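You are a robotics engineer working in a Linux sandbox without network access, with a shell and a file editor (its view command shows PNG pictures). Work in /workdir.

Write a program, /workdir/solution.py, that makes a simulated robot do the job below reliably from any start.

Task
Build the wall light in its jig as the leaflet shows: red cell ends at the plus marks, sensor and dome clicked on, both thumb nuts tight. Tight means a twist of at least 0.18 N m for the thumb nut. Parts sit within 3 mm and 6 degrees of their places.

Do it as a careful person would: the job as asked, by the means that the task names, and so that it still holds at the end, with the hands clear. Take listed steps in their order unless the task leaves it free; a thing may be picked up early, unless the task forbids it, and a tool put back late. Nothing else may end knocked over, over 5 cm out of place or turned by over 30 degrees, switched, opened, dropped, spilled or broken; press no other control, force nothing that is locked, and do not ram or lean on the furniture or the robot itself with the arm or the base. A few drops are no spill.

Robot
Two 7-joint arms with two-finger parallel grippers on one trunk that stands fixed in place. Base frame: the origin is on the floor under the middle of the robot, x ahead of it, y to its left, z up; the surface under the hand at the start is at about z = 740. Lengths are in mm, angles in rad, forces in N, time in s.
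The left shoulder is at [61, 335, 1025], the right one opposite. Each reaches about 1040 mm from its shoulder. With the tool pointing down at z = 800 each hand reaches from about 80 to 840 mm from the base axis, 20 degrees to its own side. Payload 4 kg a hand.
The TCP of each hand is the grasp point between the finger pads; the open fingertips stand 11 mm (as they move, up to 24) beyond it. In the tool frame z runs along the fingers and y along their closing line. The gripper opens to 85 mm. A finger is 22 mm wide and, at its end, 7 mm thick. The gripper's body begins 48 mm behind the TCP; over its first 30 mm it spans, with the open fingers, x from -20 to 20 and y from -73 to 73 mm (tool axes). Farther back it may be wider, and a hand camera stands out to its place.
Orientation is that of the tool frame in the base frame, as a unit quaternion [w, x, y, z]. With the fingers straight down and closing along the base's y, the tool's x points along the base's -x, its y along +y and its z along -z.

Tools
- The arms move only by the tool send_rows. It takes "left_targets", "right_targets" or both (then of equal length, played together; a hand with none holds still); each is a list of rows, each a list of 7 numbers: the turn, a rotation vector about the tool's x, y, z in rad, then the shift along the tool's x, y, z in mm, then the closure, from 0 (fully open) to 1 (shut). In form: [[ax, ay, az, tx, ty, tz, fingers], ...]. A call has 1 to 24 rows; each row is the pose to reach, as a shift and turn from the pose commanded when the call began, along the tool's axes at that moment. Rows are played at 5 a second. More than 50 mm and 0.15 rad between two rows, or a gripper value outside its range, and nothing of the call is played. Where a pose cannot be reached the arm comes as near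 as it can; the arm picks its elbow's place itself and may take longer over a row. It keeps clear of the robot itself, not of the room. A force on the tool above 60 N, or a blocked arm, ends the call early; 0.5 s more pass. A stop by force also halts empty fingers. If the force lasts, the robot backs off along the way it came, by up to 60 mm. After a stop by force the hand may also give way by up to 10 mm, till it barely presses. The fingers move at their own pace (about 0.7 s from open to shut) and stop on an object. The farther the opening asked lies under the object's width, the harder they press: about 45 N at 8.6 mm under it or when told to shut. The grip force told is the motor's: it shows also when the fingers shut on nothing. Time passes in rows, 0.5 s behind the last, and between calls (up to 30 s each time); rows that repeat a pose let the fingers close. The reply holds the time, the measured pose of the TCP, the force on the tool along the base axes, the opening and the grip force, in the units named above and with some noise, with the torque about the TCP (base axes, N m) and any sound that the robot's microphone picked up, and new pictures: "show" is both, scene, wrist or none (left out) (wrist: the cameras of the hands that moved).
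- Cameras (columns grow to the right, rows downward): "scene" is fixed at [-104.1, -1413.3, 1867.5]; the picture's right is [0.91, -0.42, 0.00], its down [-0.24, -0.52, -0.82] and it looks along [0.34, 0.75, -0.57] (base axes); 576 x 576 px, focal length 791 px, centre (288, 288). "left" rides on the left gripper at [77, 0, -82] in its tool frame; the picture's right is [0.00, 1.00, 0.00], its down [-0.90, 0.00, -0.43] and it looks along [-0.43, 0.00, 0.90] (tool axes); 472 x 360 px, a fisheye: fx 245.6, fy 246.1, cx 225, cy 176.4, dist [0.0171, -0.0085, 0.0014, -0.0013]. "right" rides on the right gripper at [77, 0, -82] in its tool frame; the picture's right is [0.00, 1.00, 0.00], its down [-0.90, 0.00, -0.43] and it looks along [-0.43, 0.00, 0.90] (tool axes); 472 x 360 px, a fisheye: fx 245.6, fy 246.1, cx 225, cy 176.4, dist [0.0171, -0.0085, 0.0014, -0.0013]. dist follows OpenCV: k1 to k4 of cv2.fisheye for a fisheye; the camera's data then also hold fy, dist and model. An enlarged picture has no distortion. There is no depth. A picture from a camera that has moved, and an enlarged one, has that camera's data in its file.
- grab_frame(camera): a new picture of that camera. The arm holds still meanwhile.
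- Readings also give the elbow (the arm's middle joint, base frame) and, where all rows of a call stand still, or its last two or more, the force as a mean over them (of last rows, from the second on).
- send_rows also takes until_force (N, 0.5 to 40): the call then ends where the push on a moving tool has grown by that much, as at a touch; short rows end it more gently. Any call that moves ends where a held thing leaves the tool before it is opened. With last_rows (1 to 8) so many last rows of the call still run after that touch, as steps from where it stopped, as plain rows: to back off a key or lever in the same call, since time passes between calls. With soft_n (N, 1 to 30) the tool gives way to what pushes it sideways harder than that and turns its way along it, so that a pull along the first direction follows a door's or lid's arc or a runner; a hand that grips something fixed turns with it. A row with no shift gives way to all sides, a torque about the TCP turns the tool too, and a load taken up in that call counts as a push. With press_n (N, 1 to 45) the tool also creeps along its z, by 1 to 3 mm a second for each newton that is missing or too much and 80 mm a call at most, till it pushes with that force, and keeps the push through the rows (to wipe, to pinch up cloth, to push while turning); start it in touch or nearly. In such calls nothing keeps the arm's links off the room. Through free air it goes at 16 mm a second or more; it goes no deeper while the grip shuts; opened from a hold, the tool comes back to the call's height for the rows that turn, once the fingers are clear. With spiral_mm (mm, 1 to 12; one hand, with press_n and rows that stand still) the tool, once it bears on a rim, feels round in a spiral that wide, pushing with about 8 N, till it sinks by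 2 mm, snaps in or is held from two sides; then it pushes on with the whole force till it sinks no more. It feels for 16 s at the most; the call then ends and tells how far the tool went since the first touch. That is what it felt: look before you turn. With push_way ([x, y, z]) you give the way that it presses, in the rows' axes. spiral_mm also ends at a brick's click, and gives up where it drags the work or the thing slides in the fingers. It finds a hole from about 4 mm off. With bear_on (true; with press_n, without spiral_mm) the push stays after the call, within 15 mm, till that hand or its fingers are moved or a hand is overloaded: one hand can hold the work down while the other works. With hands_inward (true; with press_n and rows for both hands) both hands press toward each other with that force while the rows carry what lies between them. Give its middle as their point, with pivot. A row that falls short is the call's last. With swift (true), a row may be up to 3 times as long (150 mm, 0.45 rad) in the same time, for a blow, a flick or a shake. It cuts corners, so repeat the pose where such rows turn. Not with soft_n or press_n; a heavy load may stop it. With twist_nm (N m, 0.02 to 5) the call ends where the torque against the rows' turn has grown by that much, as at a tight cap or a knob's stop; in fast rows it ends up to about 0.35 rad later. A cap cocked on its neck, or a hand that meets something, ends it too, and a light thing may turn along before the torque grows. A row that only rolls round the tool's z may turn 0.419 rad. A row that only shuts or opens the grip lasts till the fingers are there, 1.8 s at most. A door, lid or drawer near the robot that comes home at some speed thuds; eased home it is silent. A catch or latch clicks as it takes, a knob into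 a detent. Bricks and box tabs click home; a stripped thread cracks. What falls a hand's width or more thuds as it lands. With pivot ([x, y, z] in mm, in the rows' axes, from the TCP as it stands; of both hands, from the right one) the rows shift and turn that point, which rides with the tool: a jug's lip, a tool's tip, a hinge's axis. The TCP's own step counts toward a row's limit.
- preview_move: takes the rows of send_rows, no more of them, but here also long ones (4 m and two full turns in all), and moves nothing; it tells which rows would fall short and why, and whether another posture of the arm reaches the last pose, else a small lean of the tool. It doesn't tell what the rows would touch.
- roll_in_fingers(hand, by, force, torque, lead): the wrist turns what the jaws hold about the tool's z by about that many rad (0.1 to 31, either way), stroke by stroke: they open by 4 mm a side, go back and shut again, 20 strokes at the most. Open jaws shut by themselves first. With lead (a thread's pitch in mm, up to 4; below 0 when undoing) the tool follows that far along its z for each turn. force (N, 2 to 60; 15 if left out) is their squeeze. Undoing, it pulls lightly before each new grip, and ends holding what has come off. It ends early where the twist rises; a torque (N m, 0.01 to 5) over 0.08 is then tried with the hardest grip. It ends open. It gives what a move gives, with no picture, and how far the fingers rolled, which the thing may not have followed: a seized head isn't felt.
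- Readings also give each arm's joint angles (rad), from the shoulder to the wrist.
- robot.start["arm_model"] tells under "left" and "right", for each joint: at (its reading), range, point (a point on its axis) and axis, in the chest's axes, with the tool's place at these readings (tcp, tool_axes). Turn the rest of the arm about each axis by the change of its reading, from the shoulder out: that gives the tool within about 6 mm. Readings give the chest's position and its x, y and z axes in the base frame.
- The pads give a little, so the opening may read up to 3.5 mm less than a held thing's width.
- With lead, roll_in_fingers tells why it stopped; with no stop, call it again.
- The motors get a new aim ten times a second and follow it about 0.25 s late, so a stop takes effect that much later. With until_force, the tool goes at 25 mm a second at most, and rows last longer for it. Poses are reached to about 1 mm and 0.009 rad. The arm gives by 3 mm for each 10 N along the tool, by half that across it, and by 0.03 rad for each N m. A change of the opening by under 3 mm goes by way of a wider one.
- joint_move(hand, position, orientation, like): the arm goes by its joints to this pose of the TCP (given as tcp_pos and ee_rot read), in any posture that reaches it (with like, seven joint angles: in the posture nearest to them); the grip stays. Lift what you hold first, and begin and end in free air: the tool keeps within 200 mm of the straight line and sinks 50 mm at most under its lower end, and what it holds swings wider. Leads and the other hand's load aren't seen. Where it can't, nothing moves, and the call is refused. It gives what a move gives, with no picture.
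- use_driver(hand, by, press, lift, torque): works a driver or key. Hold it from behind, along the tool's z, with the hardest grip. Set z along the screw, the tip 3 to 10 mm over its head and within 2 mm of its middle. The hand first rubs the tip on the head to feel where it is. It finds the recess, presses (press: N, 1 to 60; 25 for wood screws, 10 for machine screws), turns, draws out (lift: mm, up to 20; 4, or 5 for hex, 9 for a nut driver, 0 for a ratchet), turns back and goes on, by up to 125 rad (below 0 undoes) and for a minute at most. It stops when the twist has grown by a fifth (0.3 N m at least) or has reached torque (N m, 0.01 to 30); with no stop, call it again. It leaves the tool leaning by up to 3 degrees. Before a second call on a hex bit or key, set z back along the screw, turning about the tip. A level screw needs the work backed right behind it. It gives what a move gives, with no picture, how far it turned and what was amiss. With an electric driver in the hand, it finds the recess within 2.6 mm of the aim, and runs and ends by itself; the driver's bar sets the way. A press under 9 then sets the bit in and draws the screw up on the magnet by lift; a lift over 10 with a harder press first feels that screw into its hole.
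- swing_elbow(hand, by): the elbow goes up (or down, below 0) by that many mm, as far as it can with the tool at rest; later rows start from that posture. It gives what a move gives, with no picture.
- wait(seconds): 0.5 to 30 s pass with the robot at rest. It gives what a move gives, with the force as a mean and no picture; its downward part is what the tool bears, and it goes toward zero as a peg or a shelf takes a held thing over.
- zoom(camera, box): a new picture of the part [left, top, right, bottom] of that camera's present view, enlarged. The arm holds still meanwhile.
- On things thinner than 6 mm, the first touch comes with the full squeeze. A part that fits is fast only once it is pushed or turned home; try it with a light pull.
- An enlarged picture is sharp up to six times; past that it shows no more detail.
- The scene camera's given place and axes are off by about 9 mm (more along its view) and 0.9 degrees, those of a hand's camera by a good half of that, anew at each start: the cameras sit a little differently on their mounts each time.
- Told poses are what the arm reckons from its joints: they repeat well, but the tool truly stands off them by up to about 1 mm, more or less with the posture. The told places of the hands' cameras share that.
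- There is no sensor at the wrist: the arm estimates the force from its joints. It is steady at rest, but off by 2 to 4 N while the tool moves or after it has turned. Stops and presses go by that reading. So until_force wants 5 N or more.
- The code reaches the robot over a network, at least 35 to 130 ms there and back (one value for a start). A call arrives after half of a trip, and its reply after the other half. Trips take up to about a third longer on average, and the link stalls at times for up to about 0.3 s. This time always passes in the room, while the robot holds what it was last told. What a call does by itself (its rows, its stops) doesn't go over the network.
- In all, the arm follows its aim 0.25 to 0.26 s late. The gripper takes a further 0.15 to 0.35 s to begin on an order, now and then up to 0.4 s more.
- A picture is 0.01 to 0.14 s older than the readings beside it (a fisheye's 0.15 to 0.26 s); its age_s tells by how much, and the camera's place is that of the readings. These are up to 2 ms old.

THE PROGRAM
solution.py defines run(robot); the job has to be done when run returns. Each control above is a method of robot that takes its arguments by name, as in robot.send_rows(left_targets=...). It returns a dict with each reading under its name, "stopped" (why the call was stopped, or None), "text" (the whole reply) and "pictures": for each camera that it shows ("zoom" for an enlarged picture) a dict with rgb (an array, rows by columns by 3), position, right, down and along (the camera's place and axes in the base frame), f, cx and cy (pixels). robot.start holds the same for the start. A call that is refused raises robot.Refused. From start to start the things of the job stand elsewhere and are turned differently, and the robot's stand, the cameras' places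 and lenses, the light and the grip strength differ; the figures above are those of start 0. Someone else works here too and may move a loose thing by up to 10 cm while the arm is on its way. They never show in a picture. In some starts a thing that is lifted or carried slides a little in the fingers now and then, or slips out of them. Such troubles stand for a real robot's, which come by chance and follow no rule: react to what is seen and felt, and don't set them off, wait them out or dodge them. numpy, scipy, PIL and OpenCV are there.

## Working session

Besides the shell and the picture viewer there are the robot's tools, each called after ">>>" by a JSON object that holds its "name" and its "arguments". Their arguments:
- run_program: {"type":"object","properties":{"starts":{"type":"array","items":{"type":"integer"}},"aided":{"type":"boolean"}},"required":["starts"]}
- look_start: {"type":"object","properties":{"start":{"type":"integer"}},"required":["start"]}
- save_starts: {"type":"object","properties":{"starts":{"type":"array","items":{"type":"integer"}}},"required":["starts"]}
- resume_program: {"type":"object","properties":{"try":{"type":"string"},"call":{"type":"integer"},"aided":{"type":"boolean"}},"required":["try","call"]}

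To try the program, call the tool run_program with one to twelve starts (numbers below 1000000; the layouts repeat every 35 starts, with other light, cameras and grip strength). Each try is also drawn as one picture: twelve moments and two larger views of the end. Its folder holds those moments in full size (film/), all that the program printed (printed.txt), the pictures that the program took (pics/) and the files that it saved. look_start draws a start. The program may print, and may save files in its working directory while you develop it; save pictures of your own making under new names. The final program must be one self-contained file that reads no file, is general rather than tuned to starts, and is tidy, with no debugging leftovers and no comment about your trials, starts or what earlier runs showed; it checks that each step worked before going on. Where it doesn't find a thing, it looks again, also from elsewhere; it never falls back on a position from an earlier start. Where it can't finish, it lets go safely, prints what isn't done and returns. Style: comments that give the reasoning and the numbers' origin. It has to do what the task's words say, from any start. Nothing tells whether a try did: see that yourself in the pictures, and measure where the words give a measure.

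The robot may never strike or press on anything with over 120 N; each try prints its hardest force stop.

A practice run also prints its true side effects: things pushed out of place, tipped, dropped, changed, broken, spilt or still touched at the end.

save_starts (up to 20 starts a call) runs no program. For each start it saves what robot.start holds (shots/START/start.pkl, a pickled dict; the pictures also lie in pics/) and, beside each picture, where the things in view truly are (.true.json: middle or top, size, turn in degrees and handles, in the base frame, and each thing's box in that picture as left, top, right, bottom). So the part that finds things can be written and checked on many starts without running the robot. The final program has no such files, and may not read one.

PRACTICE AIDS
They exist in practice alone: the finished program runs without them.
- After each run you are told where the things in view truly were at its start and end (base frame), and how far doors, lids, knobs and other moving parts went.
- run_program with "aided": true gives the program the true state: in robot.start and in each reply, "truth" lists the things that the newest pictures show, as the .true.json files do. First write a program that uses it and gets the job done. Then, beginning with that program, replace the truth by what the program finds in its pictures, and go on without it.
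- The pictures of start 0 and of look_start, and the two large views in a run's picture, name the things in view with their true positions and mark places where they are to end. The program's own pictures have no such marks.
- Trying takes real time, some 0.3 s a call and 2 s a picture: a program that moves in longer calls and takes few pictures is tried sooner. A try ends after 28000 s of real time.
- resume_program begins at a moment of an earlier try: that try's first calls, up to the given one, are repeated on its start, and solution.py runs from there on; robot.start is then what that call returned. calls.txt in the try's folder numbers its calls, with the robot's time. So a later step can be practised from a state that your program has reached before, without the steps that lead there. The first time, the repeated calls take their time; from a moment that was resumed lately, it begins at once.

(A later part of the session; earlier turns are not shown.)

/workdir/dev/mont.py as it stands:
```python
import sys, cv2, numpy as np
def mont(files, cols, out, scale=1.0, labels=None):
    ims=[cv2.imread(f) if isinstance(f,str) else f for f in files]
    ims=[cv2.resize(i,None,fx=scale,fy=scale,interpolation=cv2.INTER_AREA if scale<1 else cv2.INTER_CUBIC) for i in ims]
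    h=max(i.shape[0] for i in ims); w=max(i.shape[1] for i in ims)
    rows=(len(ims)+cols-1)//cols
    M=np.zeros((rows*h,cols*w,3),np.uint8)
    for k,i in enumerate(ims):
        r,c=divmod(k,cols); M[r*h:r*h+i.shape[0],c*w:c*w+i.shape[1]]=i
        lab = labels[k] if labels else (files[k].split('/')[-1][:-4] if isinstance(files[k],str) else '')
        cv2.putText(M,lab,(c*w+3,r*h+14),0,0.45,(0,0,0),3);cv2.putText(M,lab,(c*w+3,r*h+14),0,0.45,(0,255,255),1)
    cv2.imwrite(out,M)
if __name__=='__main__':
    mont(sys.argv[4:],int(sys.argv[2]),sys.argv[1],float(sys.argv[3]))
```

View /workdir/tmp/m0.png

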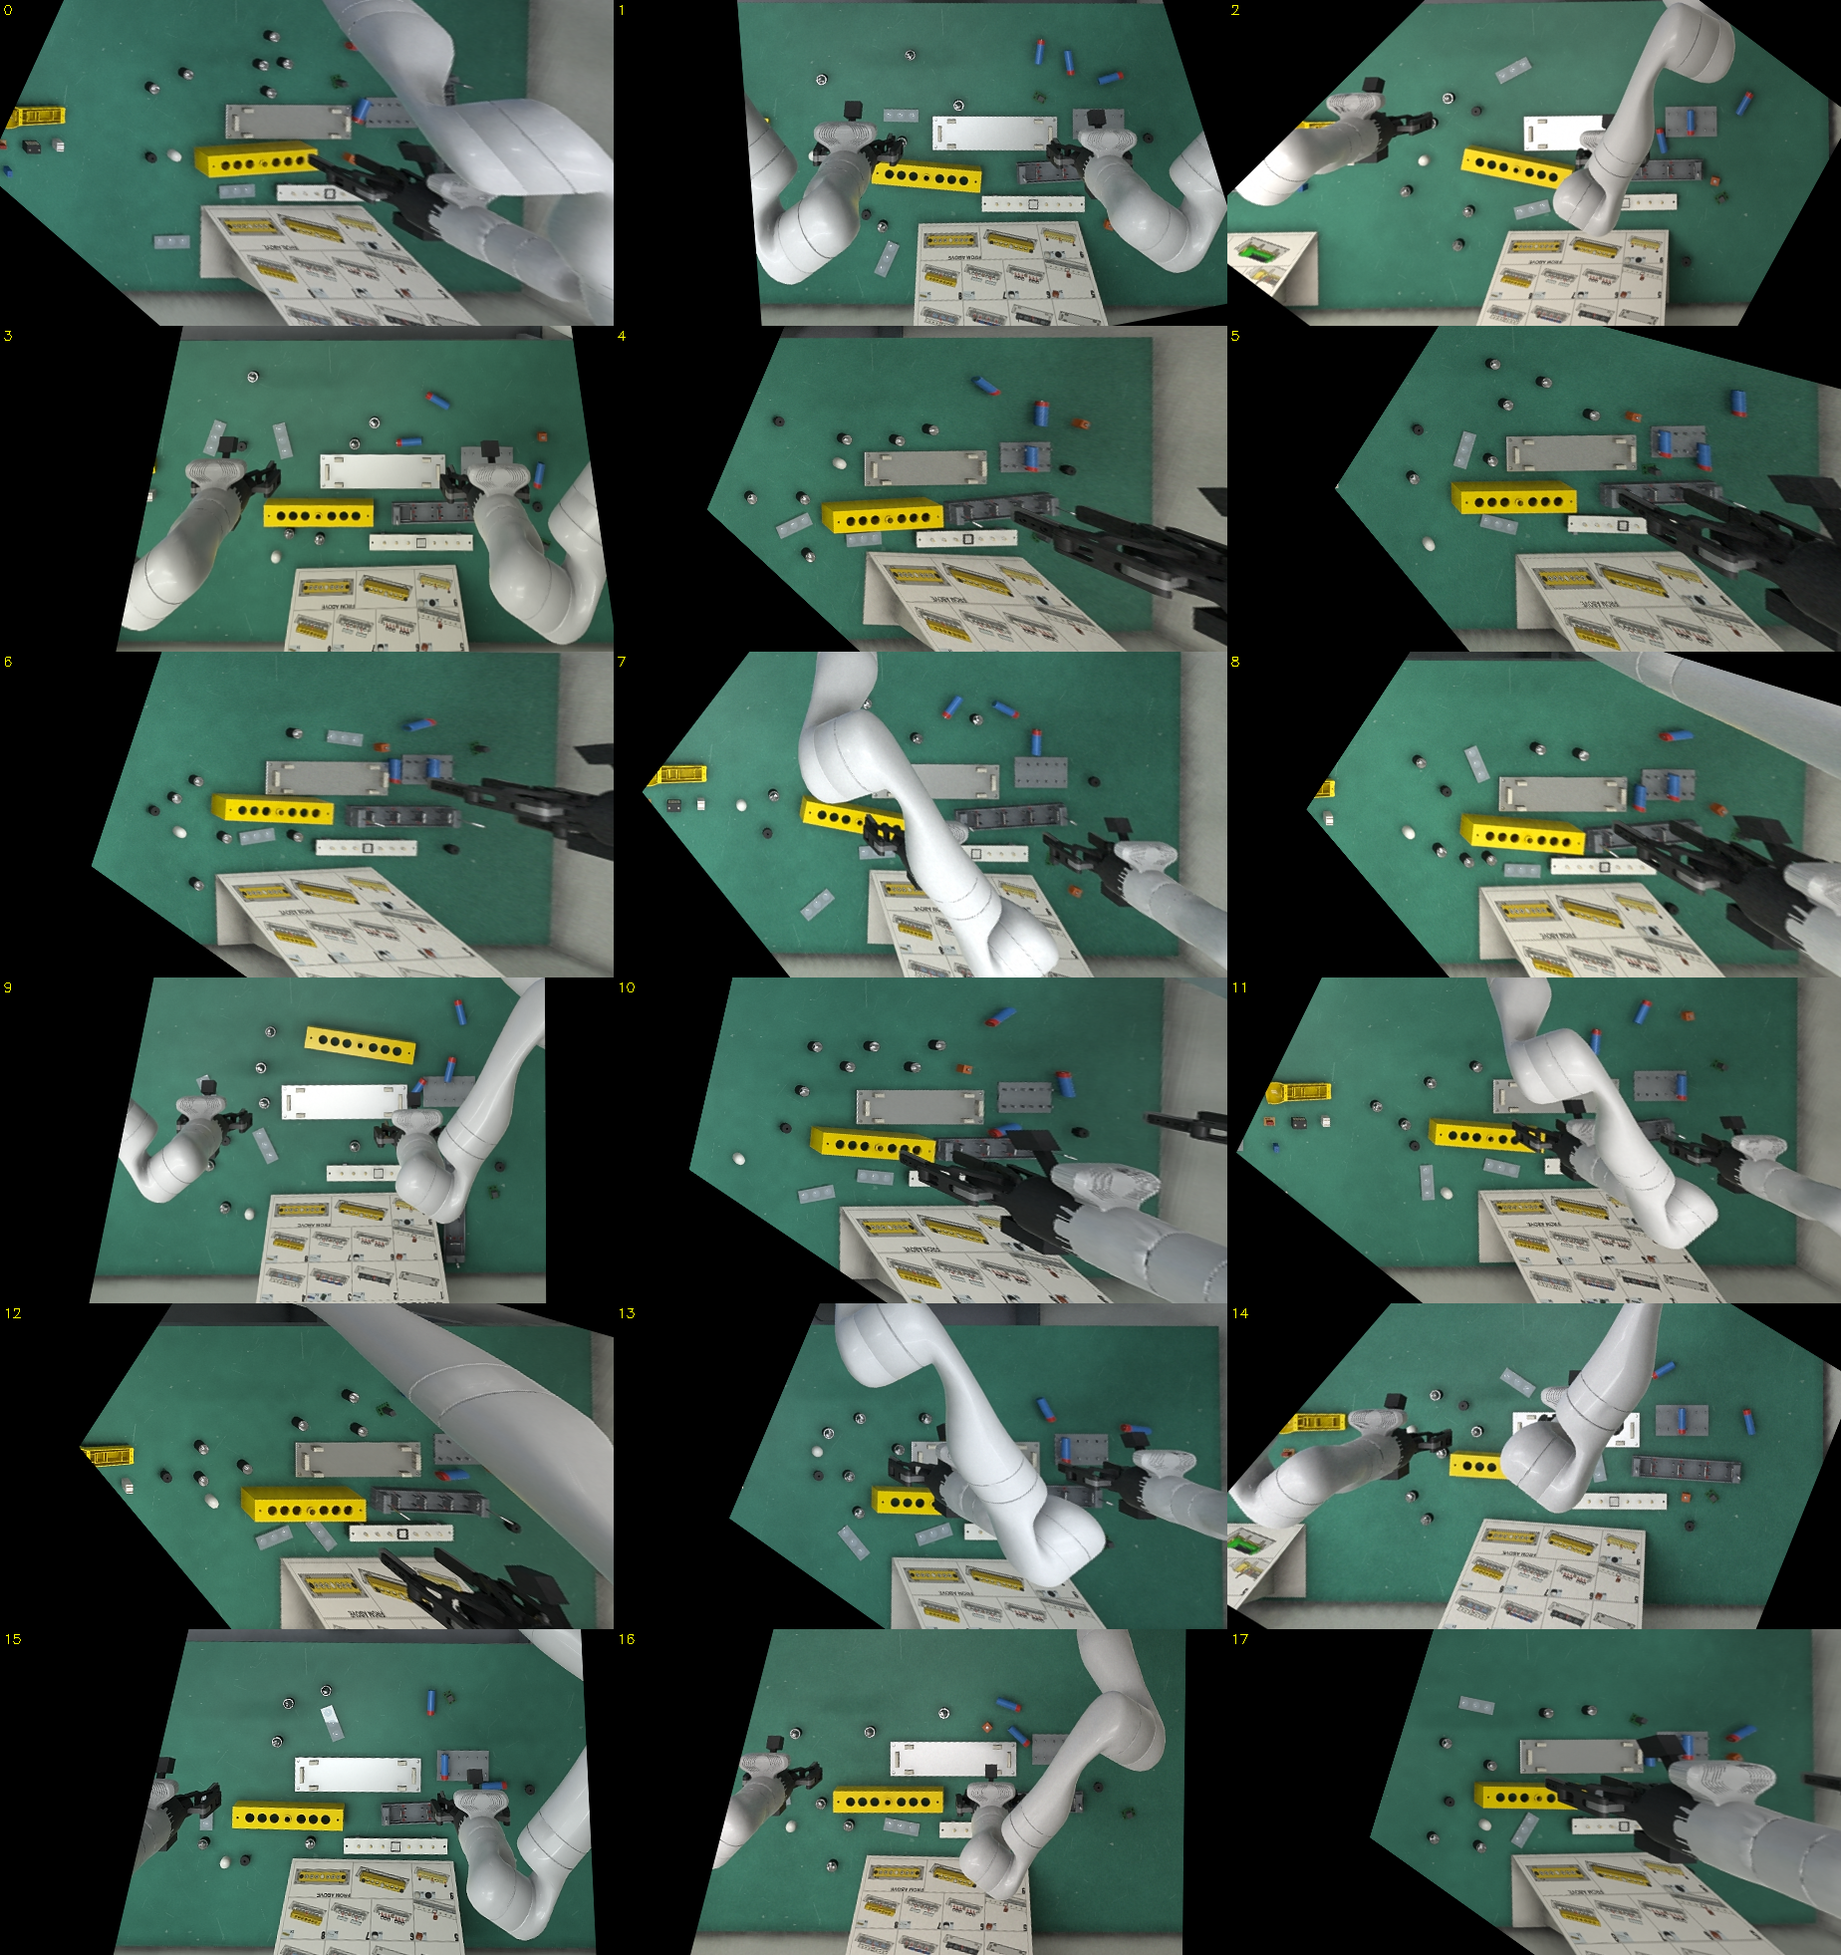

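View /workdir/tmp/m1.png

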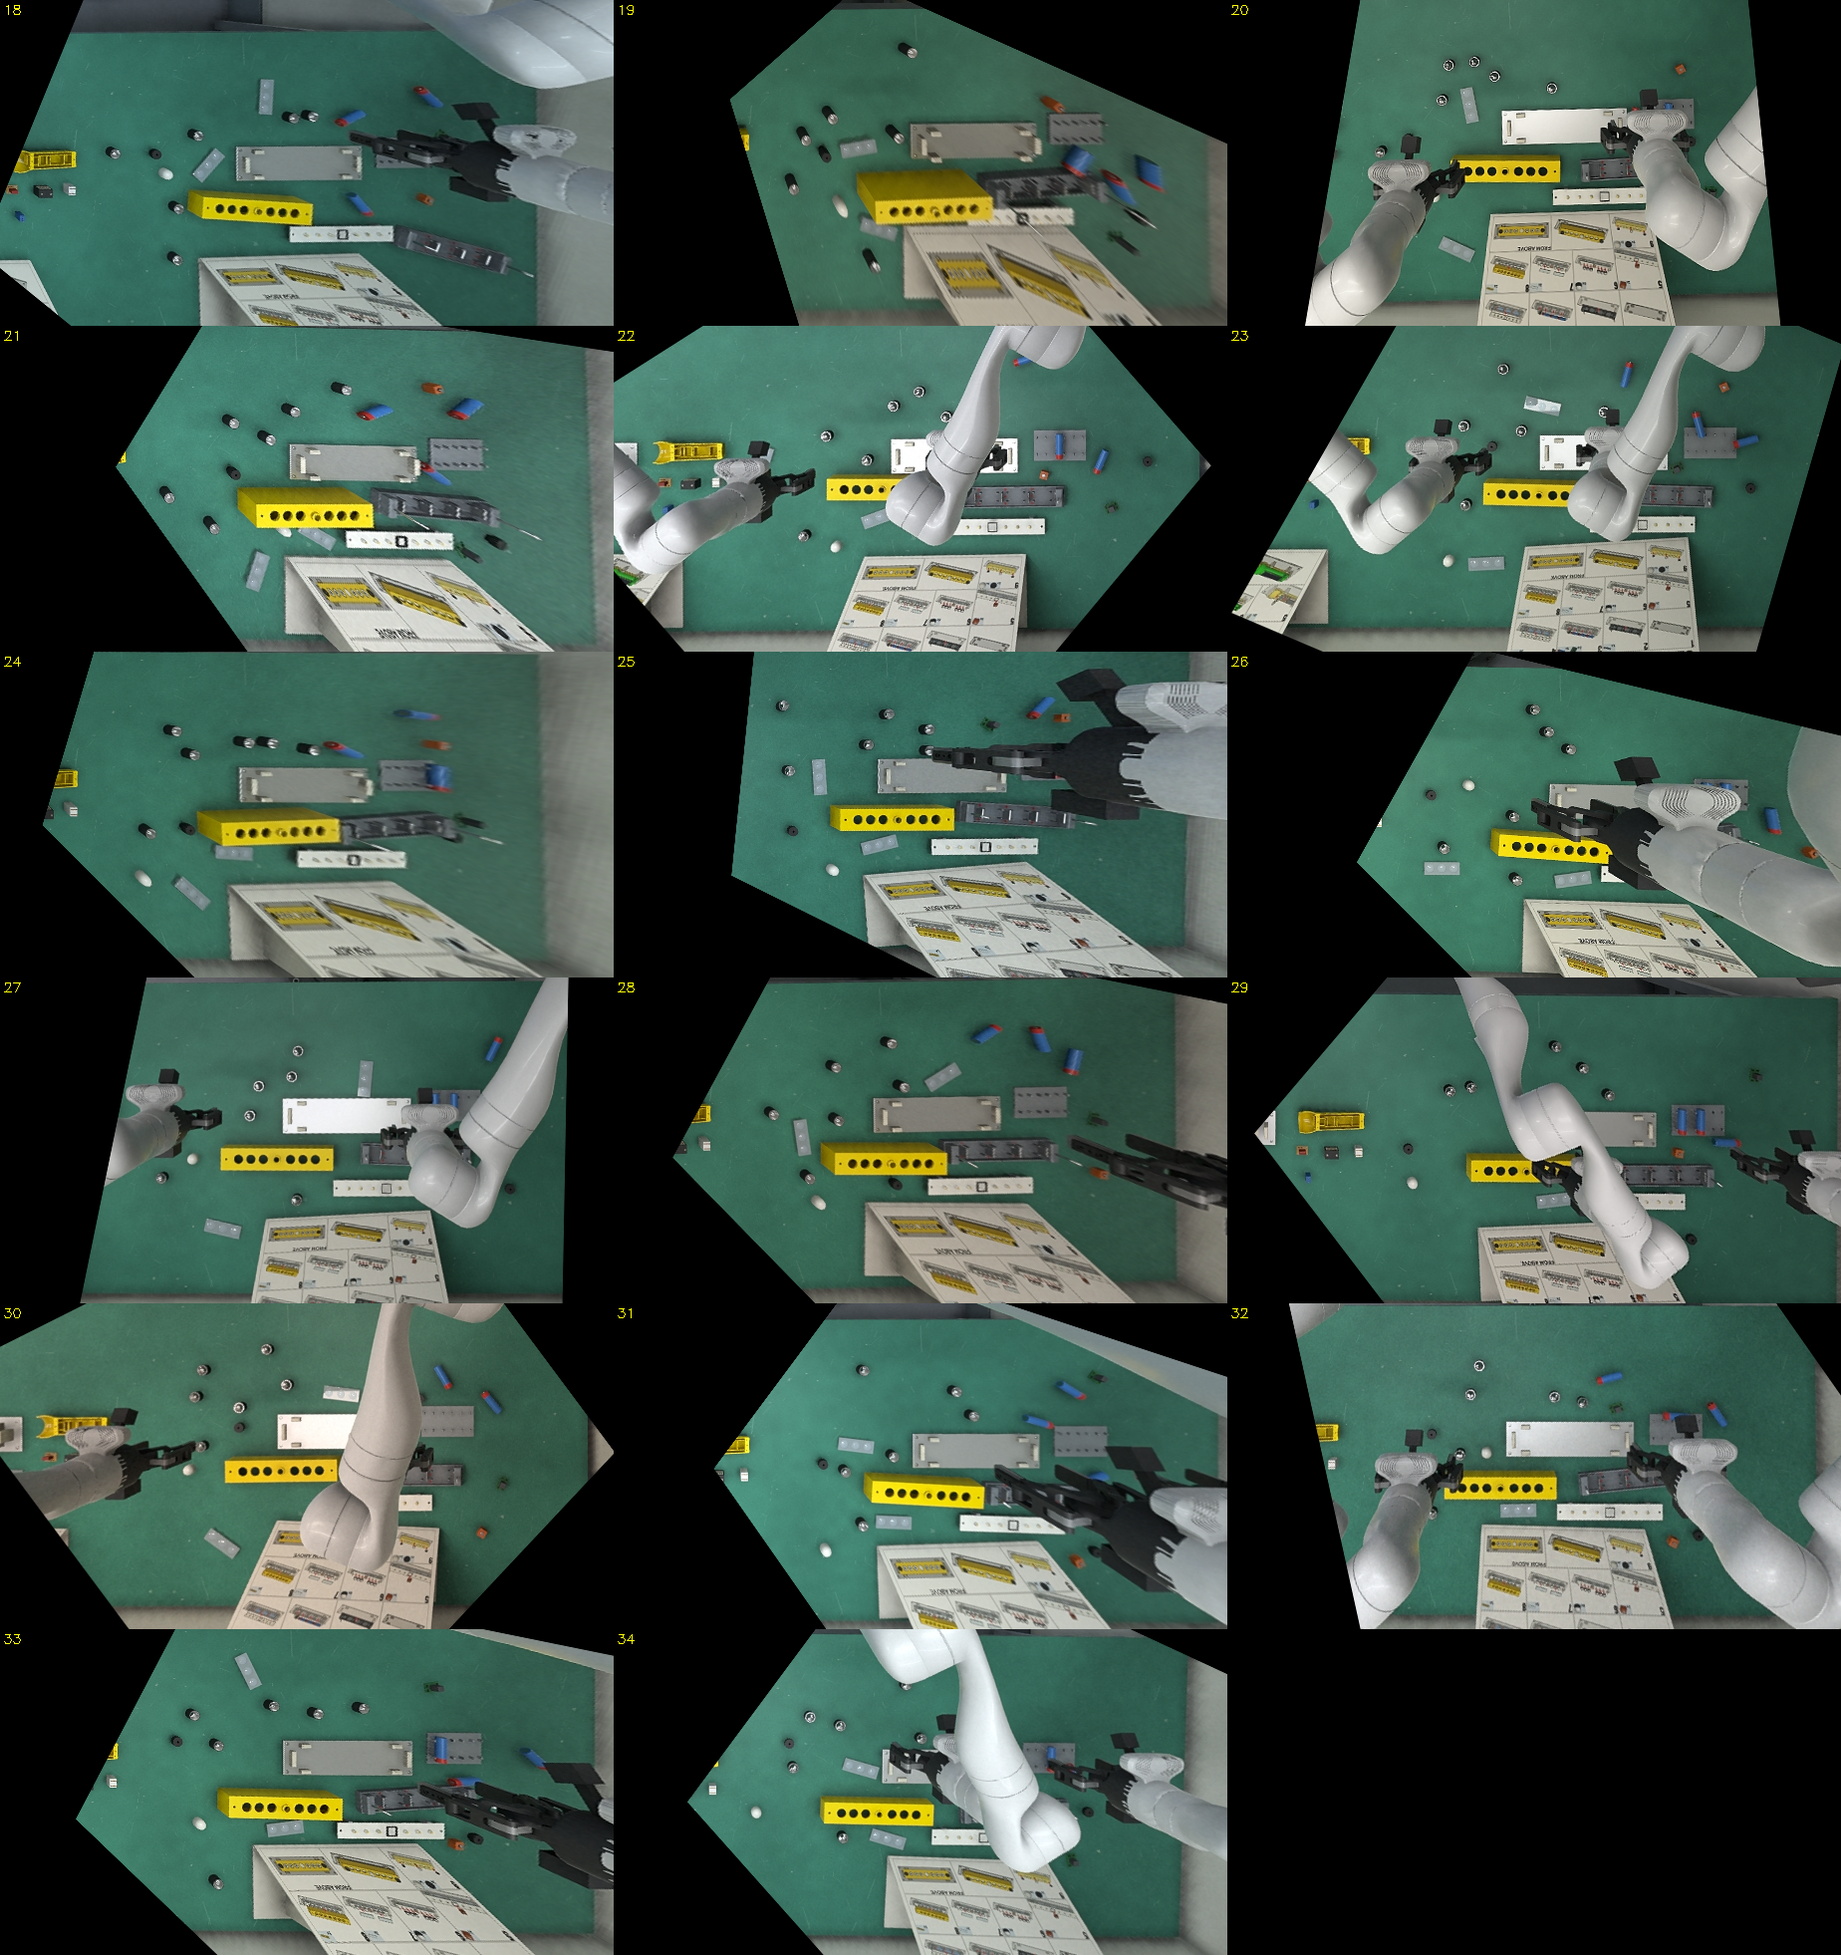

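```bash
cd /workdir; cat > dev/base1.py <<'EOF'
import numpy as np, cv2, time, os, pickle
from scipy.spatial.transform import Rotation as Rot
np.set_printoptions(suppress=True, precision=3, linewidth=200)
rad = np.radians
def down(yaw):
    c, s = np.cos(yaw), np.sin(yaw)
    return np.array([[c, s, 0], [s, -c, 0], [0, 0, -1.0]])
def rv(v): return Rot.from_rotvec(v).as_matrix()
def wrap(a): return (a + np.pi) % (2 * np.pi) - np.pi
def split(R):
    z = R[:, 2]; ax = np.cross([0, 0, -1], z); n = np.linalg.norm(ax)
    v = ax / max(n, 1e-9) * np.arctan2(n, -z[2])
    x = rv(-v) @ R[:, 0]
    return v, np.arctan2(x[1], x[0])
class Arm:
    def __init__(s, robot, side):
        s.robot, s.side = robot, side
        s.sign = 1 if side == 'left' else -1
        s.sh = np.array([60, 330 * s.sign, 1025.])
        s.take(robot.start)
        s.cp, s.cR = s.p.copy(), s.R.copy()
        s.grip = 0.0 if s.width > 80 else 1 - s.width / 85
        d = robot.start['pictures'].get(side) or robot.grab_frame(camera=side)['pictures'][side]
        s.mp = s.R.T @ (d['position'] - s.p); s.mR = s.R.T @ np.array([d['right'], d['down'], d['along']]).T
        s.lens = d
    def take(s, r):
        s.r = r
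        s.p = np.array(r[s.side + '_tcp_pos'])
        w, x, y, z = r[s.side + '_ee_rot']
        s.R = Rot.from_quat([x, y, z, w]).as_matrix()
        s.width = r[s.side + '_width']
        s.q = np.array(r[s.side + '_joint angles'])
        s.F = np.array(r[s.side + '_contact_force'])
    def send(s, poses, **kw):
        rows = [[*Rot.from_matrix(s.cR.T @ R).as_rotvec(), *(s.cR.T @ (p - s.cp)), g] for p, R, g in poses]
        r = s.robot.send_rows(**{s.side + '_targets': [[float(v) for v in row] for row in rows]}, **kw)
        s.take(r)
        s.cp, s.cR, s.grip = poses[-1]
        extra = [l for l in r['text'].split('\n') if not l.startswith(('time', 'left_', 'right_', 'chest'))]
        if extra: print('   ', extra)
        if r['stopped'] or np.linalg.norm(s.p - s.cp) > 12:
            print('STOP', r['stopped']); s.cp, s.cR = s.p.copy(), s.R.copy()
        return r
    def yaw_at(s, p, yaw):
        mid = np.arctan2(*(p - s.sh)[1::-1]) - s.sign * rad(25)
        return mid + wrap(yaw - mid)
    def go(s, p=None, R=None, w=None, step=45, turn=0.14, hold=0, **kw):
        t0 = time.time()
        p = s.cp if p is None else np.array(p, float); R = s.cR if R is None else R
        g = s.grip if w is None else 1 - w / 85
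        v0, a0 = split(s.cR); v1, a1 = split(R)
        a0, a1 = s.yaw_at(s.cp, a0), s.yaw_at(p, a1)
        n = int(max(1, np.ceil(np.linalg.norm(p - s.cp) / step), np.ceil((abs(a1 - a0) + np.linalg.norm(v1 - v0)) / turn)))
        P = [(s.cp + (p - s.cp) * u, rv(v0 + (v1 - v0) * u) @ down(a0 + (a1 - a0) * u), g) for u in np.arange(1, n + 1) / n]
        P += P[-1:] * hold
        for i in range(0, len(P), 24):
            r = s.send(P[i:i + 24], **kw)
            if r['stopped']: break
        print(s.side, 'go', p.round(1), 'yaw', round(np.degrees(a1)), 'err', (s.p - p).round(2), Rot.from_matrix(s.R @ R.T).as_rotvec().round(4), 'q', s.q, 'F', s.F, 'w', s.width, r[s.side + '_grip_force'], 't', r['time'], 'real %.1f' % (time.time() - t0))
        return r
    def zoom(s, P, radius, tag=''):
        t0 = time.time()
        q = s.mR.T @ (s.R.T @ (np.array(P, float) - s.p) - s.mp)
        t = np.arctan2(np.hypot(q[0], q[1]), q[2]); d = s.lens
        u = q[:2] / np.hypot(q[0], q[1]) * t * d['f'] + [d['cx'], d['cy']]
        h = min(max(39, radius / np.linalg.norm(q) * d['f']), 179)
        u = np.clip(u, h, [472 - h, 360 - h])
        r = s.robot.zoom(camera=s.side, box=[int(round(v)) for v in (*(u - h), *(u + h))])
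        LOG.append(dict(r['pictures']['zoom'], tag=tag, side=s.side, tp=s.p, tR=s.R, w=s.width, q=s.q, truth=r.get('truth')))
        print('  zoom', len(LOG) - 1, tag, 'real %.1f' % (time.time() - t0))
    def frame(s, tag=''):
        t0 = time.time()
        r = s.robot.grab_frame(camera=s.side)
        LOG.append(dict(r['pictures'][s.side], tag=tag, side=s.side, tp=s.p, tR=s.R, w=s.width, q=s.q, truth=r.get('truth')))
        print('  frame', len(LOG) - 1, tag, 'real %.1f' % (time.time() - t0))
    def view(s, P, yaw, dist, tilt=0, off=0, **kw):
        R = down(rad(yaw)) @ rv([0, rad(tilt), 0])
        a = rad(25.5 + off)
        p = np.array(P, float) - R @ (np.array([77, 0, -82]) + dist * np.array([-np.sin(a), 0, np.cos(a)]))
        return s.go(p, R, hold=2, **kw)
LOG = []
def run(robot):
    try:
        main(robot, Arm(robot, 'left'), Arm(robot, 'right'))
    finally:
        pickle.dump(LOG, open('log.pkl', 'wb'))
EOF
cat dev/base1.py > solution.py; cat >> solution.py <<'EOF'
def main(robot, L, R):
    print(os.getcwd(), os.cpu_count())
    R.go([400,-400,1000], down(rad(90)))
    for a, P, yaws in ((L,[575,270,745],(180,270,0,90)),(R,[575,10,745],(180,90,0,-90))):
        for y in yaws:
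            a.view(P,y,190,off=-5); a.zoom(P,60,'jig')
            if y in (180,0): a.frame('jig')
        a.view(P,0,300,off=-15); a.zoom(P,60,'jig')
        a.view(P,0,180,tilt=25); a.zoom(P,60,'jig')
        a.view(P,180,180,tilt=-35); a.zoom(P,60,'jig')
        a.go([400,400*a.sign,950], down(rad(-90*a.sign)), hold=2)
        a.frame('fingers'); a.zoom(a.p,75,'fingers')
        a.go(w=30,hold=4); a.zoom(a.p,40,'fingers')
        a.go(w=0,hold=4); a.zoom(a.p,30,'fingers')
        for d in ([0.3,0,0],[0,0.3,0],[-0.3,0,0],[0,-0.3,0],[0,0,0],[1,1,0],[0,0,-20]):
            a.go(a.cp+d)
EOF
```

```text
(no output)
```

>>> {"name": "run_program", "arguments": {"starts": [3,38], "aided": true}}

```text
start 3: the program ran to its end; ended at 87 s after 63 calls; force stops 0; side effects: none; picture: runs/006_start3/film.png
truly, at the start (base frame, mm): back case middle [688.0, 304.0, 771.0], turned -89.0 degrees; light hood middle [683.0, -25.0, 761.0], turned -90.0 degrees; lamp strip middle [765.0, 240.0, 755.0], turned -90.0 degrees; lithium cell middle [591.0, 550.0, 749.0], turned -10.0 degrees; lithium cell middle [394.0, 284.0, 749.0], turned -121.0 degrees; lithium cell middle [504.0, 209.0, 749.0], turned -86.0 degrees; driver board middle [775.0, 564.0, 749.0], turned 156.0 degrees; reflector cup middle [331.0, -200.0, 748.0], turned -149.0 degrees; reflector cup middle [758.0, -26.0, 748.0], turned 31.0 degrees; reflector cup middle [618.0, -155.0, 748.0], turned -30.0 degrees; reflector cup middle [451.0, 119.0, 748.0], turned -64.0 degrees; reflector cup middle [742.0, -105.0, 748.0], turned -19.0 degrees; reflector cup middle [507.0, 67.0, 748.0], turned 46.0 degrees; triple lens middle [501.0, -123.0, 745.0], turned -166.0 degrees; triple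 lens middle [493.0, -302.0, 745.0], turned -21.0 degrees; sensor block middle [489.0, 558.0, 749.0], turned 92.0 degrees
truly, at the end (base frame, mm): back case middle [688.0, 304.0, 771.0], turned -89.0 degrees; light hood middle [683.0, -25.0, 761.0], turned -90.0 degrees; lamp strip middle [765.0, 240.0, 755.0], turned -90.0 degrees; lithium cell middle [591.0, 550.0, 749.0], turned -10.0 degrees; lithium cell middle [394.0, 284.0, 749.0], turned -121.0 degrees; lithium cell middle [504.0, 209.0, 749.0], turned -86.0 degrees; driver board middle [775.0, 564.0, 749.0], turned 156.0 degrees; reflector cup middle [331.0, -200.0, 748.0], turned -149.0 degrees; reflector cup middle [758.0, -26.0, 748.0], turned 31.0 degrees; reflector cup middle [618.0, -155.0, 748.0], turned -30.0 degrees; reflector cup middle [451.0, 119.0, 748.0], turned -64.0 degrees; reflector cup middle [742.0, -105.0, 748.0], turned -19.0 degrees; triple lens middle [501.0, -123.0, 745.0], turned -166.0 degrees; triple lens middle [493.0, -302.0, 745.0], turned -21.0 degrees; sensor block middle [489.0, 558.0, 749.0], turned 92.0 degrees; sensor dome middle [808.0, -141.0, 749.0], turned -68.0 degrees
 0.1 0. ] [ 0.001 -0.001  0.   ] q [-0.414  0.222 -0.248  1.951  0.065  0.976  1.709] F [-0.7  0.4  0.4] w 85.3 0.1 t 76.0 real 2.8
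  frame 22 fingers real 2.1
  zoom 23 fingers real 1.3
    ["right joints allow a turn about the tool's z of: [5.061, -1.396]"]
right go [ 400. -400.  950.] yaw 90 err [ 0.3  0.2 -0.1] [0.    0.    0.003] q [-0.414  0.223 -0.248  1.951  0.065  0.974  1.707] F [-0.2 -0.6  1.2] w 29.9 0.1 t 78.7 real 1.6
  zoom 24 fingers real 1.1
    ["right joints allow a turn about the tool's z of: [5.061, -1.396]"]
right go [ 400. -400.  950.] yaw 90 err [ 0.3  0.2 -0.1] [ 0.001 -0.001  0.003] q [-0.414  0.223 -0.248  1.951  0.065  0.974  1.707] F [-0.1 -0.3  0.8] w 0.0 35.2 t 81.1 real 1.9
  zoom 25 fingers real 1.4
    ["right joints allow a turn about the tool's z of: [5.061, -1.396]"]
right go [ 400.3 -400.   950. ] yaw 90 err [ 0.   0.2 -0.1] [ 0.001 -0.001  0.003] q [-0.414  0.223 -0.248  1.951  0.065  0.974  1.707] F [ 0.3 -0.3  1.1] w 0.0 35.5 t 82.1 real 0.7
    ["right joints allow a turn about the tool's z of: [5.061, -1.396]"]
right go [ 400.3 -399.7  950. ] yaw 90 err [ 0.  -0.1 -0.1] [0.    0.    0.003] q [-0.414  0.223 -0.248  1.951  0.065  0.974  1.707] F [ 0.4 -0.8  1.1] w 0.0 35.6 t 82.9 real 0.7
    ["right joints allow a turn about the tool's z of: [5.061, -1.396]"]
right go [ 400.  -399.7  950. ] yaw 90 err [ 0.3 -0.1 -0.1] [ 0.001 -0.001  0.003] q [-0.414  0.223 -0.248  1.951  0.065  0.974  1.707] F [ 0.7 -0.5  0.8] w 0.0 35.3 t 83.8 real 0.7
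    ["right joints allow a turn about the tool's z of: [5.061, -1.396]"]
right go [ 400. -400.  950.] yaw 90 err [ 0.3  0.2 -0.1] [ 0.001 -0.001  0.003] q [-0.414  0.223 -0.248  1.951  0.065  0.974  1.707] F [ 0.9 -1.   1.2] w 0.0 35.3 t 84.6 real 0.7
    ["right joints allow a turn about the tool's z of: [5.061, -1.396]"]
right go [ 400. -400.  950.] yaw 90 err [ 0.3  0.2 -0.1] [0.    0.    0.003] q [-0.414  0.223 -0.248  1.951  0.065  0.974  1.707] F [ 0.1 -1.4  1.5] w 0.0 35.6 t 85.4 real 0.7
    ["right joints allow a turn about the tool's z of: [5.061, -2.618]"]
right go [ 401. -399.  950.] yaw 90 err [0.2 0.1 0. ] [0.    0.    0.003] q [-0.41   0.225 -0.25   1.95   0.066  0.976  1.703] F [-0.1 -2.9  0.8] w 0.0 35.5 t 86.2 real 0.9
    ["right joints allow a turn about the tool's z of: [6.109, -2.618]"]
right go [ 401. -399.  930.] yaw 90 err [ 0.4 -0.1 -0.1] [0.    0.    0.003] q [-0.405  0.257 -0.246  1.986  0.077  0.909  1.691] F [-0.7 -1.8  1.4] w 0.0 35.5 t 87.1 real 1.3

start 38: the program ran to its end; ended at 87 s after 63 calls; force stops 0; side effects: none; picture: runs/006_start38/film.png
truly, at the start (base frame, mm): back case middle [688.0, 304.0, 771.0], turned -89.0 degrees; light hood middle [683.0, -25.0, 761.0], turned -90.0 degrees; lamp strip middle [765.0, 240.0, 755.0], turned -90.0 degrees; lithium cell middle [591.0, 550.0, 749.0], turned -10.0 degrees; lithium cell middle [394.0, 284.0, 749.0], turned -121.0 degrees; lithium cell middle [504.0, 209.0, 749.0], turned -86.0 degrees; driver board middle [775.0, 564.0, 749.0], turned 156.0 degrees; reflector cup middle [331.0, -200.0, 748.0], turned -149.0 degrees; reflector cup middle [758.0, -26.0, 748.0], turned 31.0 degrees; reflector cup middle [618.0, -155.0, 748.0], turned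 -30.0 degrees; reflector cup middle [451.0, 119.0, 748.0], turned -64.0 degrees; reflector cup middle [742.0, -105.0, 748.0], turned -19.0 degrees; reflector cup middle [507.0, 67.0, 748.0], turned 46.0 degrees; triple lens middle [501.0, -123.0, 745.0], turned -166.0 degrees; triple lens middle [493.0, -302.0, 745.0], turned -21.0 degrees; sensor block middle [489.0, 558.0, 749.0], turned 92.0 degrees
truly, at the end (base frame, mm): back case middle [688.0, 304.0, 771.0], turned -89.0 degrees; light hood middle [683.0, -25.0, 761.0], turned -90.0 degrees; lamp strip middle [765.0, 240.0, 755.0], turned -90.0 degrees; lithium cell middle [591.0, 550.0, 749.0], turned -10.0 degrees; lithium cell middle [394.0, 284.0, 749.0], turned -121.0 degrees; lithium cell middle [504.0, 209.0, 749.0], turned -86.0 degrees; driver board middle [775.0, 564.0, 749.0], turned 156.0 degrees; reflector cup middle [331.0, -200.0, 748.0], turned -149.0 degrees; reflector cup middle [758.0, -26.0, 748.0], turned 31.0 degrees; reflector cup middle [618.0, -155.0, 748.0], turned -30.0 degrees; reflector cup middle [451.0, 119.0, 748.0], turned -64.0 degrees; reflector cup middle [742.0, -105.0, 748.0], turned -19.0 degrees; reflector cup middle [507.0, 67.0, 748.0], turned 46.0 degrees; triple lens middle [501.0, -123.0, 745.0], turned -166.0 degrees; triple lens middle [493.0, -302.0, 745.0], turned -21.0 degrees; sensor block middle [489.0, 558.0, 749.0], turned 92.0 degrees
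0.1  0.4] [ 0.003 -0.     0.003] q [-0.157  0.206  0.061  1.962 -0.017  0.974  1.801] F [ 2.9  0.4 -2. ] w 85.0 0.0 t 76.1 real 3.2
  frame 22 fingers real 2.0
  zoom 23 fingers real 1.1
    ["right joints allow a turn about the tool's z of: [6.109, -1.396]"]
right go [ 400. -400.  950.] yaw 90 err [-0.4 -0.2  0.4] [ 0.003 -0.     0.003] q [-0.157  0.206  0.061  1.962 -0.016  0.974  1.799] F [ 2.9  0.2 -2.2] w 30.4 0.1 t 78.8 real 1.7
  zoom 24 fingers real 1.2
    ["right joints allow a turn about the tool's z of: [6.109, -1.396]"]
right go [ 400. -400.  950.] yaw 90 err [-0.4 -0.2  0.4] [ 0.003 -0.     0.003] q [-0.157  0.206  0.061  1.962 -0.017  0.974  1.799] F [ 2.9  0.2 -2.2] w 0.0 24.1 t 81.0 real 1.9
  zoom 25 fingers real 1.2
    ["right joints allow a turn about the tool's z of: [6.109, -1.396]"]
right go [ 400.3 -400.   950. ] yaw 90 err [ 0.3 -0.3  0.5] [ 0.003 -0.     0.003] q [-0.157  0.208  0.061  1.958 -0.017  0.976  1.801] F [ 2.3  0.1 -2.6] w 0.0 24.0 t 82.0 real 0.9
    ["right joints allow a turn about the tool's z of: [6.109, -1.396]"]
right go [ 400.3 -399.7  950. ] yaw 90 err [ 0.2 -0.6  0.4] [0.003 0.    0.003] q [-0.157  0.208  0.061  1.958 -0.017  0.976  1.801] F [ 2.2  0.1 -2.6] w 0.0 23.8 t 82.8 real 0.7
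    ["right joints allow a turn about the tool's z of: [6.109, -1.396]"]
right go [ 400.  -399.7  950. ] yaw 90 err [-0.3 -0.2  0.5] [0.003 0.    0.003] q [-0.157  0.206  0.061  1.962 -0.016  0.974  1.799] F [ 2.2 -0.6 -2.1] w 0.0 24.8 t 83.6 real 0.7
    ["right joints allow a turn about the tool's z of: [6.109, -1.396]"]
right go [ 400. -400.  950.] yaw 90 err [-0.3  0.1  0.6] [0.003 0.    0.003] q [-0.157  0.206  0.061  1.962 -0.016  0.974  1.799] F [ 2.1 -0.6 -2. ] w 0.0 24.4 t 84.5 real 0.6
    ["right joints allow a turn about the tool's z of: [6.109, -1.396]"]
right go [ 400. -400.  950.] yaw 90 err [-0.3  0.1  0.6] [0.003 0.    0.003] q [-0.157  0.206  0.061  1.962 -0.016  0.974  1.799] F [ 2.1 -0.6 -1.8] w 0.0 24.5 t 85.3 real 0.6
    ["right joints allow a turn about the tool's z of: [6.109, -1.396]"]
right go [ 401. -399.  950.] yaw 90 err [ 0.1 -0.3  0.4] [0.003 0.    0.003] q [-0.155  0.209  0.061  1.958 -0.016  0.976  1.798] F [ 1.4 -0.7 -2.5] w 0.0 25.0 t 86.2 real 0.7
    ["right joints allow a turn about the tool's z of: [6.109, -1.396]"]
right go [ 401. -399.  930.] yaw 90 err [-0.7 -0.1  0.4] [0.003 0.    0.003] q [-0.157  0.239  0.058  1.997 -0.019  0.909  1.799] F [ 2.  -0.5  0.4] w 0.0 24.2 t 87.0 real 1.2
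```

```bash
cd /workdir; ls runs runs/*start38; cat $(ls -d runs/*start3 | tail -1)/printed.txt | head -70
```

```text
runs:
002_start1
004_start3
005_start3
006_start3
006_start38

runs/006_start38:
calls.txt
film
film.png
log.pkl
pics
printed.txt
solution.py
/workdir/runs/006_start3 2
    ["right joints allow a turn about the tool's z of: [4.887, -1.396]"]
right go [ 400. -400. 1000.] yaw 90 err [-0.5 -0.5  0.2] [0.004 0.001 0.   ] q [-0.384  0.155 -0.199  1.85   0.03   1.141  1.745] F [ 0.4 -0.3  0.4] w 85.3 0.0 t 3.0 real 2.8
    ["left joints allow a turn about the tool's z of: [0.873, -6.283]"]
left go [585.5 270.  841. ] yaw -180 err [-0.06  0.7  -0.37] [-0.002  0.     0.002] q [-0.419  0.998 -1.059  1.473  0.901  1.206  2.367] F [-1.7  0.   0.6] w 85.3 0.1 t 5.4 real 2.1
  zoom 0 jig real 2.0
  frame 1 jig real 1.2
    ["left joints allow a turn about the tool's z of: [2.443, -5.236]"]
left go [575.  280.5 841. ] yaw -90 err [-0.3   0.24  0.43] [-0.001  0.001 -0.003] q [-0.311  0.831 -0.717  1.522  0.604  1.023  1.004] F [-0.5  1.4 -1.1] w 85.3 0.1 t 9.2 real 2.0
  zoom 2 jig real 1.1
    ["left joints allow a turn about the tool's z of: [4.014, -3.84]"]
left go [564.5 270.  841. ] yaw 0 err [-0.04  0.1   0.23] [-0.004  0.002  0.002] q [-0.079  0.714 -0.318  1.569  0.258  0.902 -0.33 ] F [ 1.4  3.3 -2.2] w 85.3 0.0 t 12.8 real 3.0
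  zoom 3 jig real 1.6
  frame 4 jig real 2.1
    ["left joints allow a turn about the tool's z of: [5.585, -2.094]"]
left go [575.  259.5 841. ] yaw 90 err [-0.8  -0.04  0.43] [-0.001 -0.001  0.003] q [ 0.197  0.702  0.105  1.539 -0.087  0.902 -1.637] F [1.7 0.9 0.6] w 85.3 0.0 t 16.5 real 3.5
  zoom 5 jig real 1.3
    ["left joints allow a turn about the tool's z of: [4.014, -3.84]"]
left go [552.7 270.  958. ] yaw 0 err [-0.47  0.    0.42] [0.002 0.002 0.   ] q [-0.077  0.541 -0.318  1.449  0.176  1.182 -0.265] F [1.4 1.2 0.1] w 85.3 0.0 t 20.1 real 3.3
  zoom 6 jig real 2.1
    ["left joints allow a turn about the tool's z of: [4.712, -5.934]"]
left go [541.4 270.  818.1] yaw 0 err [ 0.16 -0.3   0.17] [-0.003  0.001  0.004] q [ 0.255  0.552  0.12   2.149  0.511  0.014 -0.681] F [0.9 1.5 0. ] w 85.3 0.1 t 22.5 real 2.4
  zoom 7 jig real 1.6
    ["left joints allow a turn about the tool's z of: [1.92, -6.283]"]
    ["left joints allow a turn about the tool's z of: [1.92, -6.283]"]
left go [528.4 270.  810.6] yaw -180 err [-0.24  0.    0.37] [ 0.002 -0.003  0.001] q [ 1.004  0.97   1.23   2.379  1.021 -0.845  1.705] F [ 1.8 -1.8  0.4] w 85.3 0.0 t 29.1 real 7.1
  zoom 8 jig real 1.4
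    ["left joints allow a turn about the tool's z of: [4.189, -2.967]"]
left go [400. 400. 950.] yaw -90 err [-0.4 -0.3  0.3] [-0.     0.003  0.003] q [ 0.831  0.735  1.702  1.986  2.395 -1.353 -0.456] F [ 1.8  1.5 -1.2] w 85.3 0.1 t 33.5 real 3.8
  frame 9 fingers real 2.1
  zoom 10 fingers real 1.6
    ["left joints allow a turn about the tool's z of: [4.189, -2.967]"]
left go [400. 400. 950.] yaw -90 err [-0.3 -0.3  0.3] [-0.     0.003  0.003] q [ 0.831  0.735  1.702  1.986  2.395 -1.351 -0.456] F [ 1.1  1.7 -1.2] w 29.9 0.0 t 36.2 real 2.1
  zoom 11 fingers real 1.3
    ["left joints allow a turn about the tool's z of: [4.189, -2.967]"]
left go [400. 400. 950.] yaw -90 err [-0.3 -0.3  0.3] [-0.     0.003  0.003] q [ 0.831  0.735  1.702  1.986  2.395 -1.351 -0.456] F [ 1.   1.6 -1.4] w 0.0 34.1 t 38.4 real 1.4
  zoom 12 fingers real 1.2
    ["left joints allow a turn about the tool's z of: [4.189, -2.967]"]
left go [400.3 400.  950. ] yaw -90 err [-0.6 -0.3  0.3] [-0.     0.003  0.003] q [ 0.831  0.735  1.702  1.986  2.395 -1.351 -0.456] F [ 0.9  1.7 -1.5] w 0.0 34.1 t 39.4 real 0.9
    ["left joints allow a turn about the tool's z of: [4.189, -2.967]"]
left go [400.3 400.3 950. ] yaw -90 err [-0.6  0.2 -0.1] [-0.     0.003  0.003] q [ 0.827  0.735  1.7    1.984  2.395 -1.351 -0.454] F [ 1.8  1.8 -1.4] w 0.0 34.1 t 40.2 real 0.6
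    ["left joints allow a turn about the tool's z of: [4.189, -2.967]"]
left go [400.  400.3 950. ] yaw -90 err [-0.3  0.1  0. ] [-0.     0.003  0.003] q [ 0.827  0.733  1.7    1.984  2.395 -1.351 -0.454] F [ 2.1  2.1 -1.3] w 0.0 34.1 t 41.0 real 1.0
    ["left joints allow a turn about the tool's z of: [4.189, -2.967]"]
left go [400. 400. 950.] yaw -90 err [-0.3  0.5  0. ] [-0.     0.003  0.003] q [ 0.827  0.735  1.7    1.984  2.395 -1.351 -0.454] F [ 2.1  2.1 -1.3] w 0.0 34.6 t 41.9 real 0.6
    ["left joints allow a turn about the tool's z of: [4.189, -2.967]"]
left go [400. 400. 950.] yaw -90 err [-0.3  0.4  0. ] [-0.     0.003  0.003] q [ 0.827  0.735  1.7    1.984  2.395 -1.351 -0.454] F [ 2.2  2.2 -1.2] w 0.0 33.8 t 42.7 real 0.6
    ["left joints allow a turn about the tool's z of: [4.189, -2.967]"]
left go [401. 401. 950.] yaw -90 err [-0.3 -0.5  0.2] [-0.     0.003  0.003] q [ 0.826  0.735  1.698  1.983  2.395 -1.353 -0.456] F [ 1.7  2.  -1.9] w 0.0 34.0 t 43.5 real 0.6
    ["left joints allow a turn about the tool's z of: [4.189, -2.967]"]
left go [401. 401. 930.] yaw -90 err [0.2 0.8 0. ] [-0.     0.003  0.003] q [ 0.798  0.756  1.653  2.018  2.358 -1.306 -0.429] F [ 3.5  1.3 -1.5] w 0.0 34.0 t 44.4 real 1.3
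    ["right joints allow a turn about the tool's z of: [6.109, -0.873]"]
right go [585.5  10.  841. ] yaw 180 err [0.34 0.3  0.23] [-0.002 -0.002 -0.002] q [ 0.353  0.998 -0.541  1.035  0.48   1.22   2.295] F [-1.6 -0.5  0.1] w 85.3 0.2 t 47.8 real 2.7
  zoom 13 jig real 1.1
  frame 14 jig real 1.1
    ["right joints allow a turn about the tool's z of: [4.538, -2.443]"]
right go [575.   -0.5 841. ] yaw 90 err [ 0.2  -0.44 -0.27] [-0.001 -0.001  0.   ] q [ 0.476  0.909 -0.199  1.122  0.176  1.124  0.894] F [ 0.2 -2.2  0.2] w 85.3 0.1 t 51.5 real 3.3
  zoom 15 jig real 1.6
    ["right joints allow a turn about the tool's z of: [2.967, -4.189]"]
right go [564.5  10.  841. ] yaw 0 err [0.06 0.4  0.83] [ 0.     0.002 -0.002] q [ 0.681  0.89   0.19   1.143 -0.164  1.122 -0.489] F [ 0.8 -4.1 -1. ] w 85.3 0.1 t 55.1 real 2.9
  zoom 16 jig real 1.2
  frame 17 jig real 1.8
    ["right joints allow a turn about the tool's z of: [1.396, -5.585]"]
right go [575.   20.5 841. ] yaw -90 err [ 0.   -0.26  0.33] [ 0.001 -0.001  0.003] q [ 0.829  0.956  0.538  1.086 -0.464  1.208 -1.892] F [-2.1 -2.2  0.9] w 85.3 0.0 t 58.9 real 2.9
  zoom 18 jig real 1.5
    ["right joints allow a turn about the tool's z of: [2.793, -4.014]"]
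right go [552.7  10.  958. ] yaw 0 err [ 0.13 -0.1   0.02] [ 0.002 -0.002 -0.006] q [ 0.705  0.761  0.232  1.018 -0.162  1.375 -0.51 ] F [ 0.  -2.6 -0.8] w 85.3 0.1 t 62.5 real 2.4
  zoom 19 jig real 1.1
    ["right joints allow a turn about the tool's z of: [3.142, -4.712]"]
right go [541.4  10.  818.1] yaw 0 err [0.76 0.1  0.27] [-0.002 -0.001 -0.002] q [ 1.054  0.77   0.454  1.7   -0.03   0.403 -0.745] F [-0.5 -2.   0.3] w 85.3 0.1 t 64.6 real 2.1
```

```bash
cd /workdir; cat >> dev/tools.py <<'EOF'
def log(run): return pickle.load(open(f'/workdir/runs/{run}/log.pkl','rb'))
def showlog(run, idx, cols=4, scale=1, out='/workdir/tmp/m.png'):
    L=log(run); idx=list(idx) if idx is not None else range(len(L)); mont([L[i]['rgb'][:,:,::-1].copy() for i in idx],cols,out,scale,[f"{i} {L[i].get('tag','')}" for i in idx])
EOF
python3 -c "
import sys; sys.path.insert(0,'dev')
from tools import *
showlog('006_start3',[0,2,3,5,7,8,10,11,12,13,15,16])"
```

```text
(no output)
```

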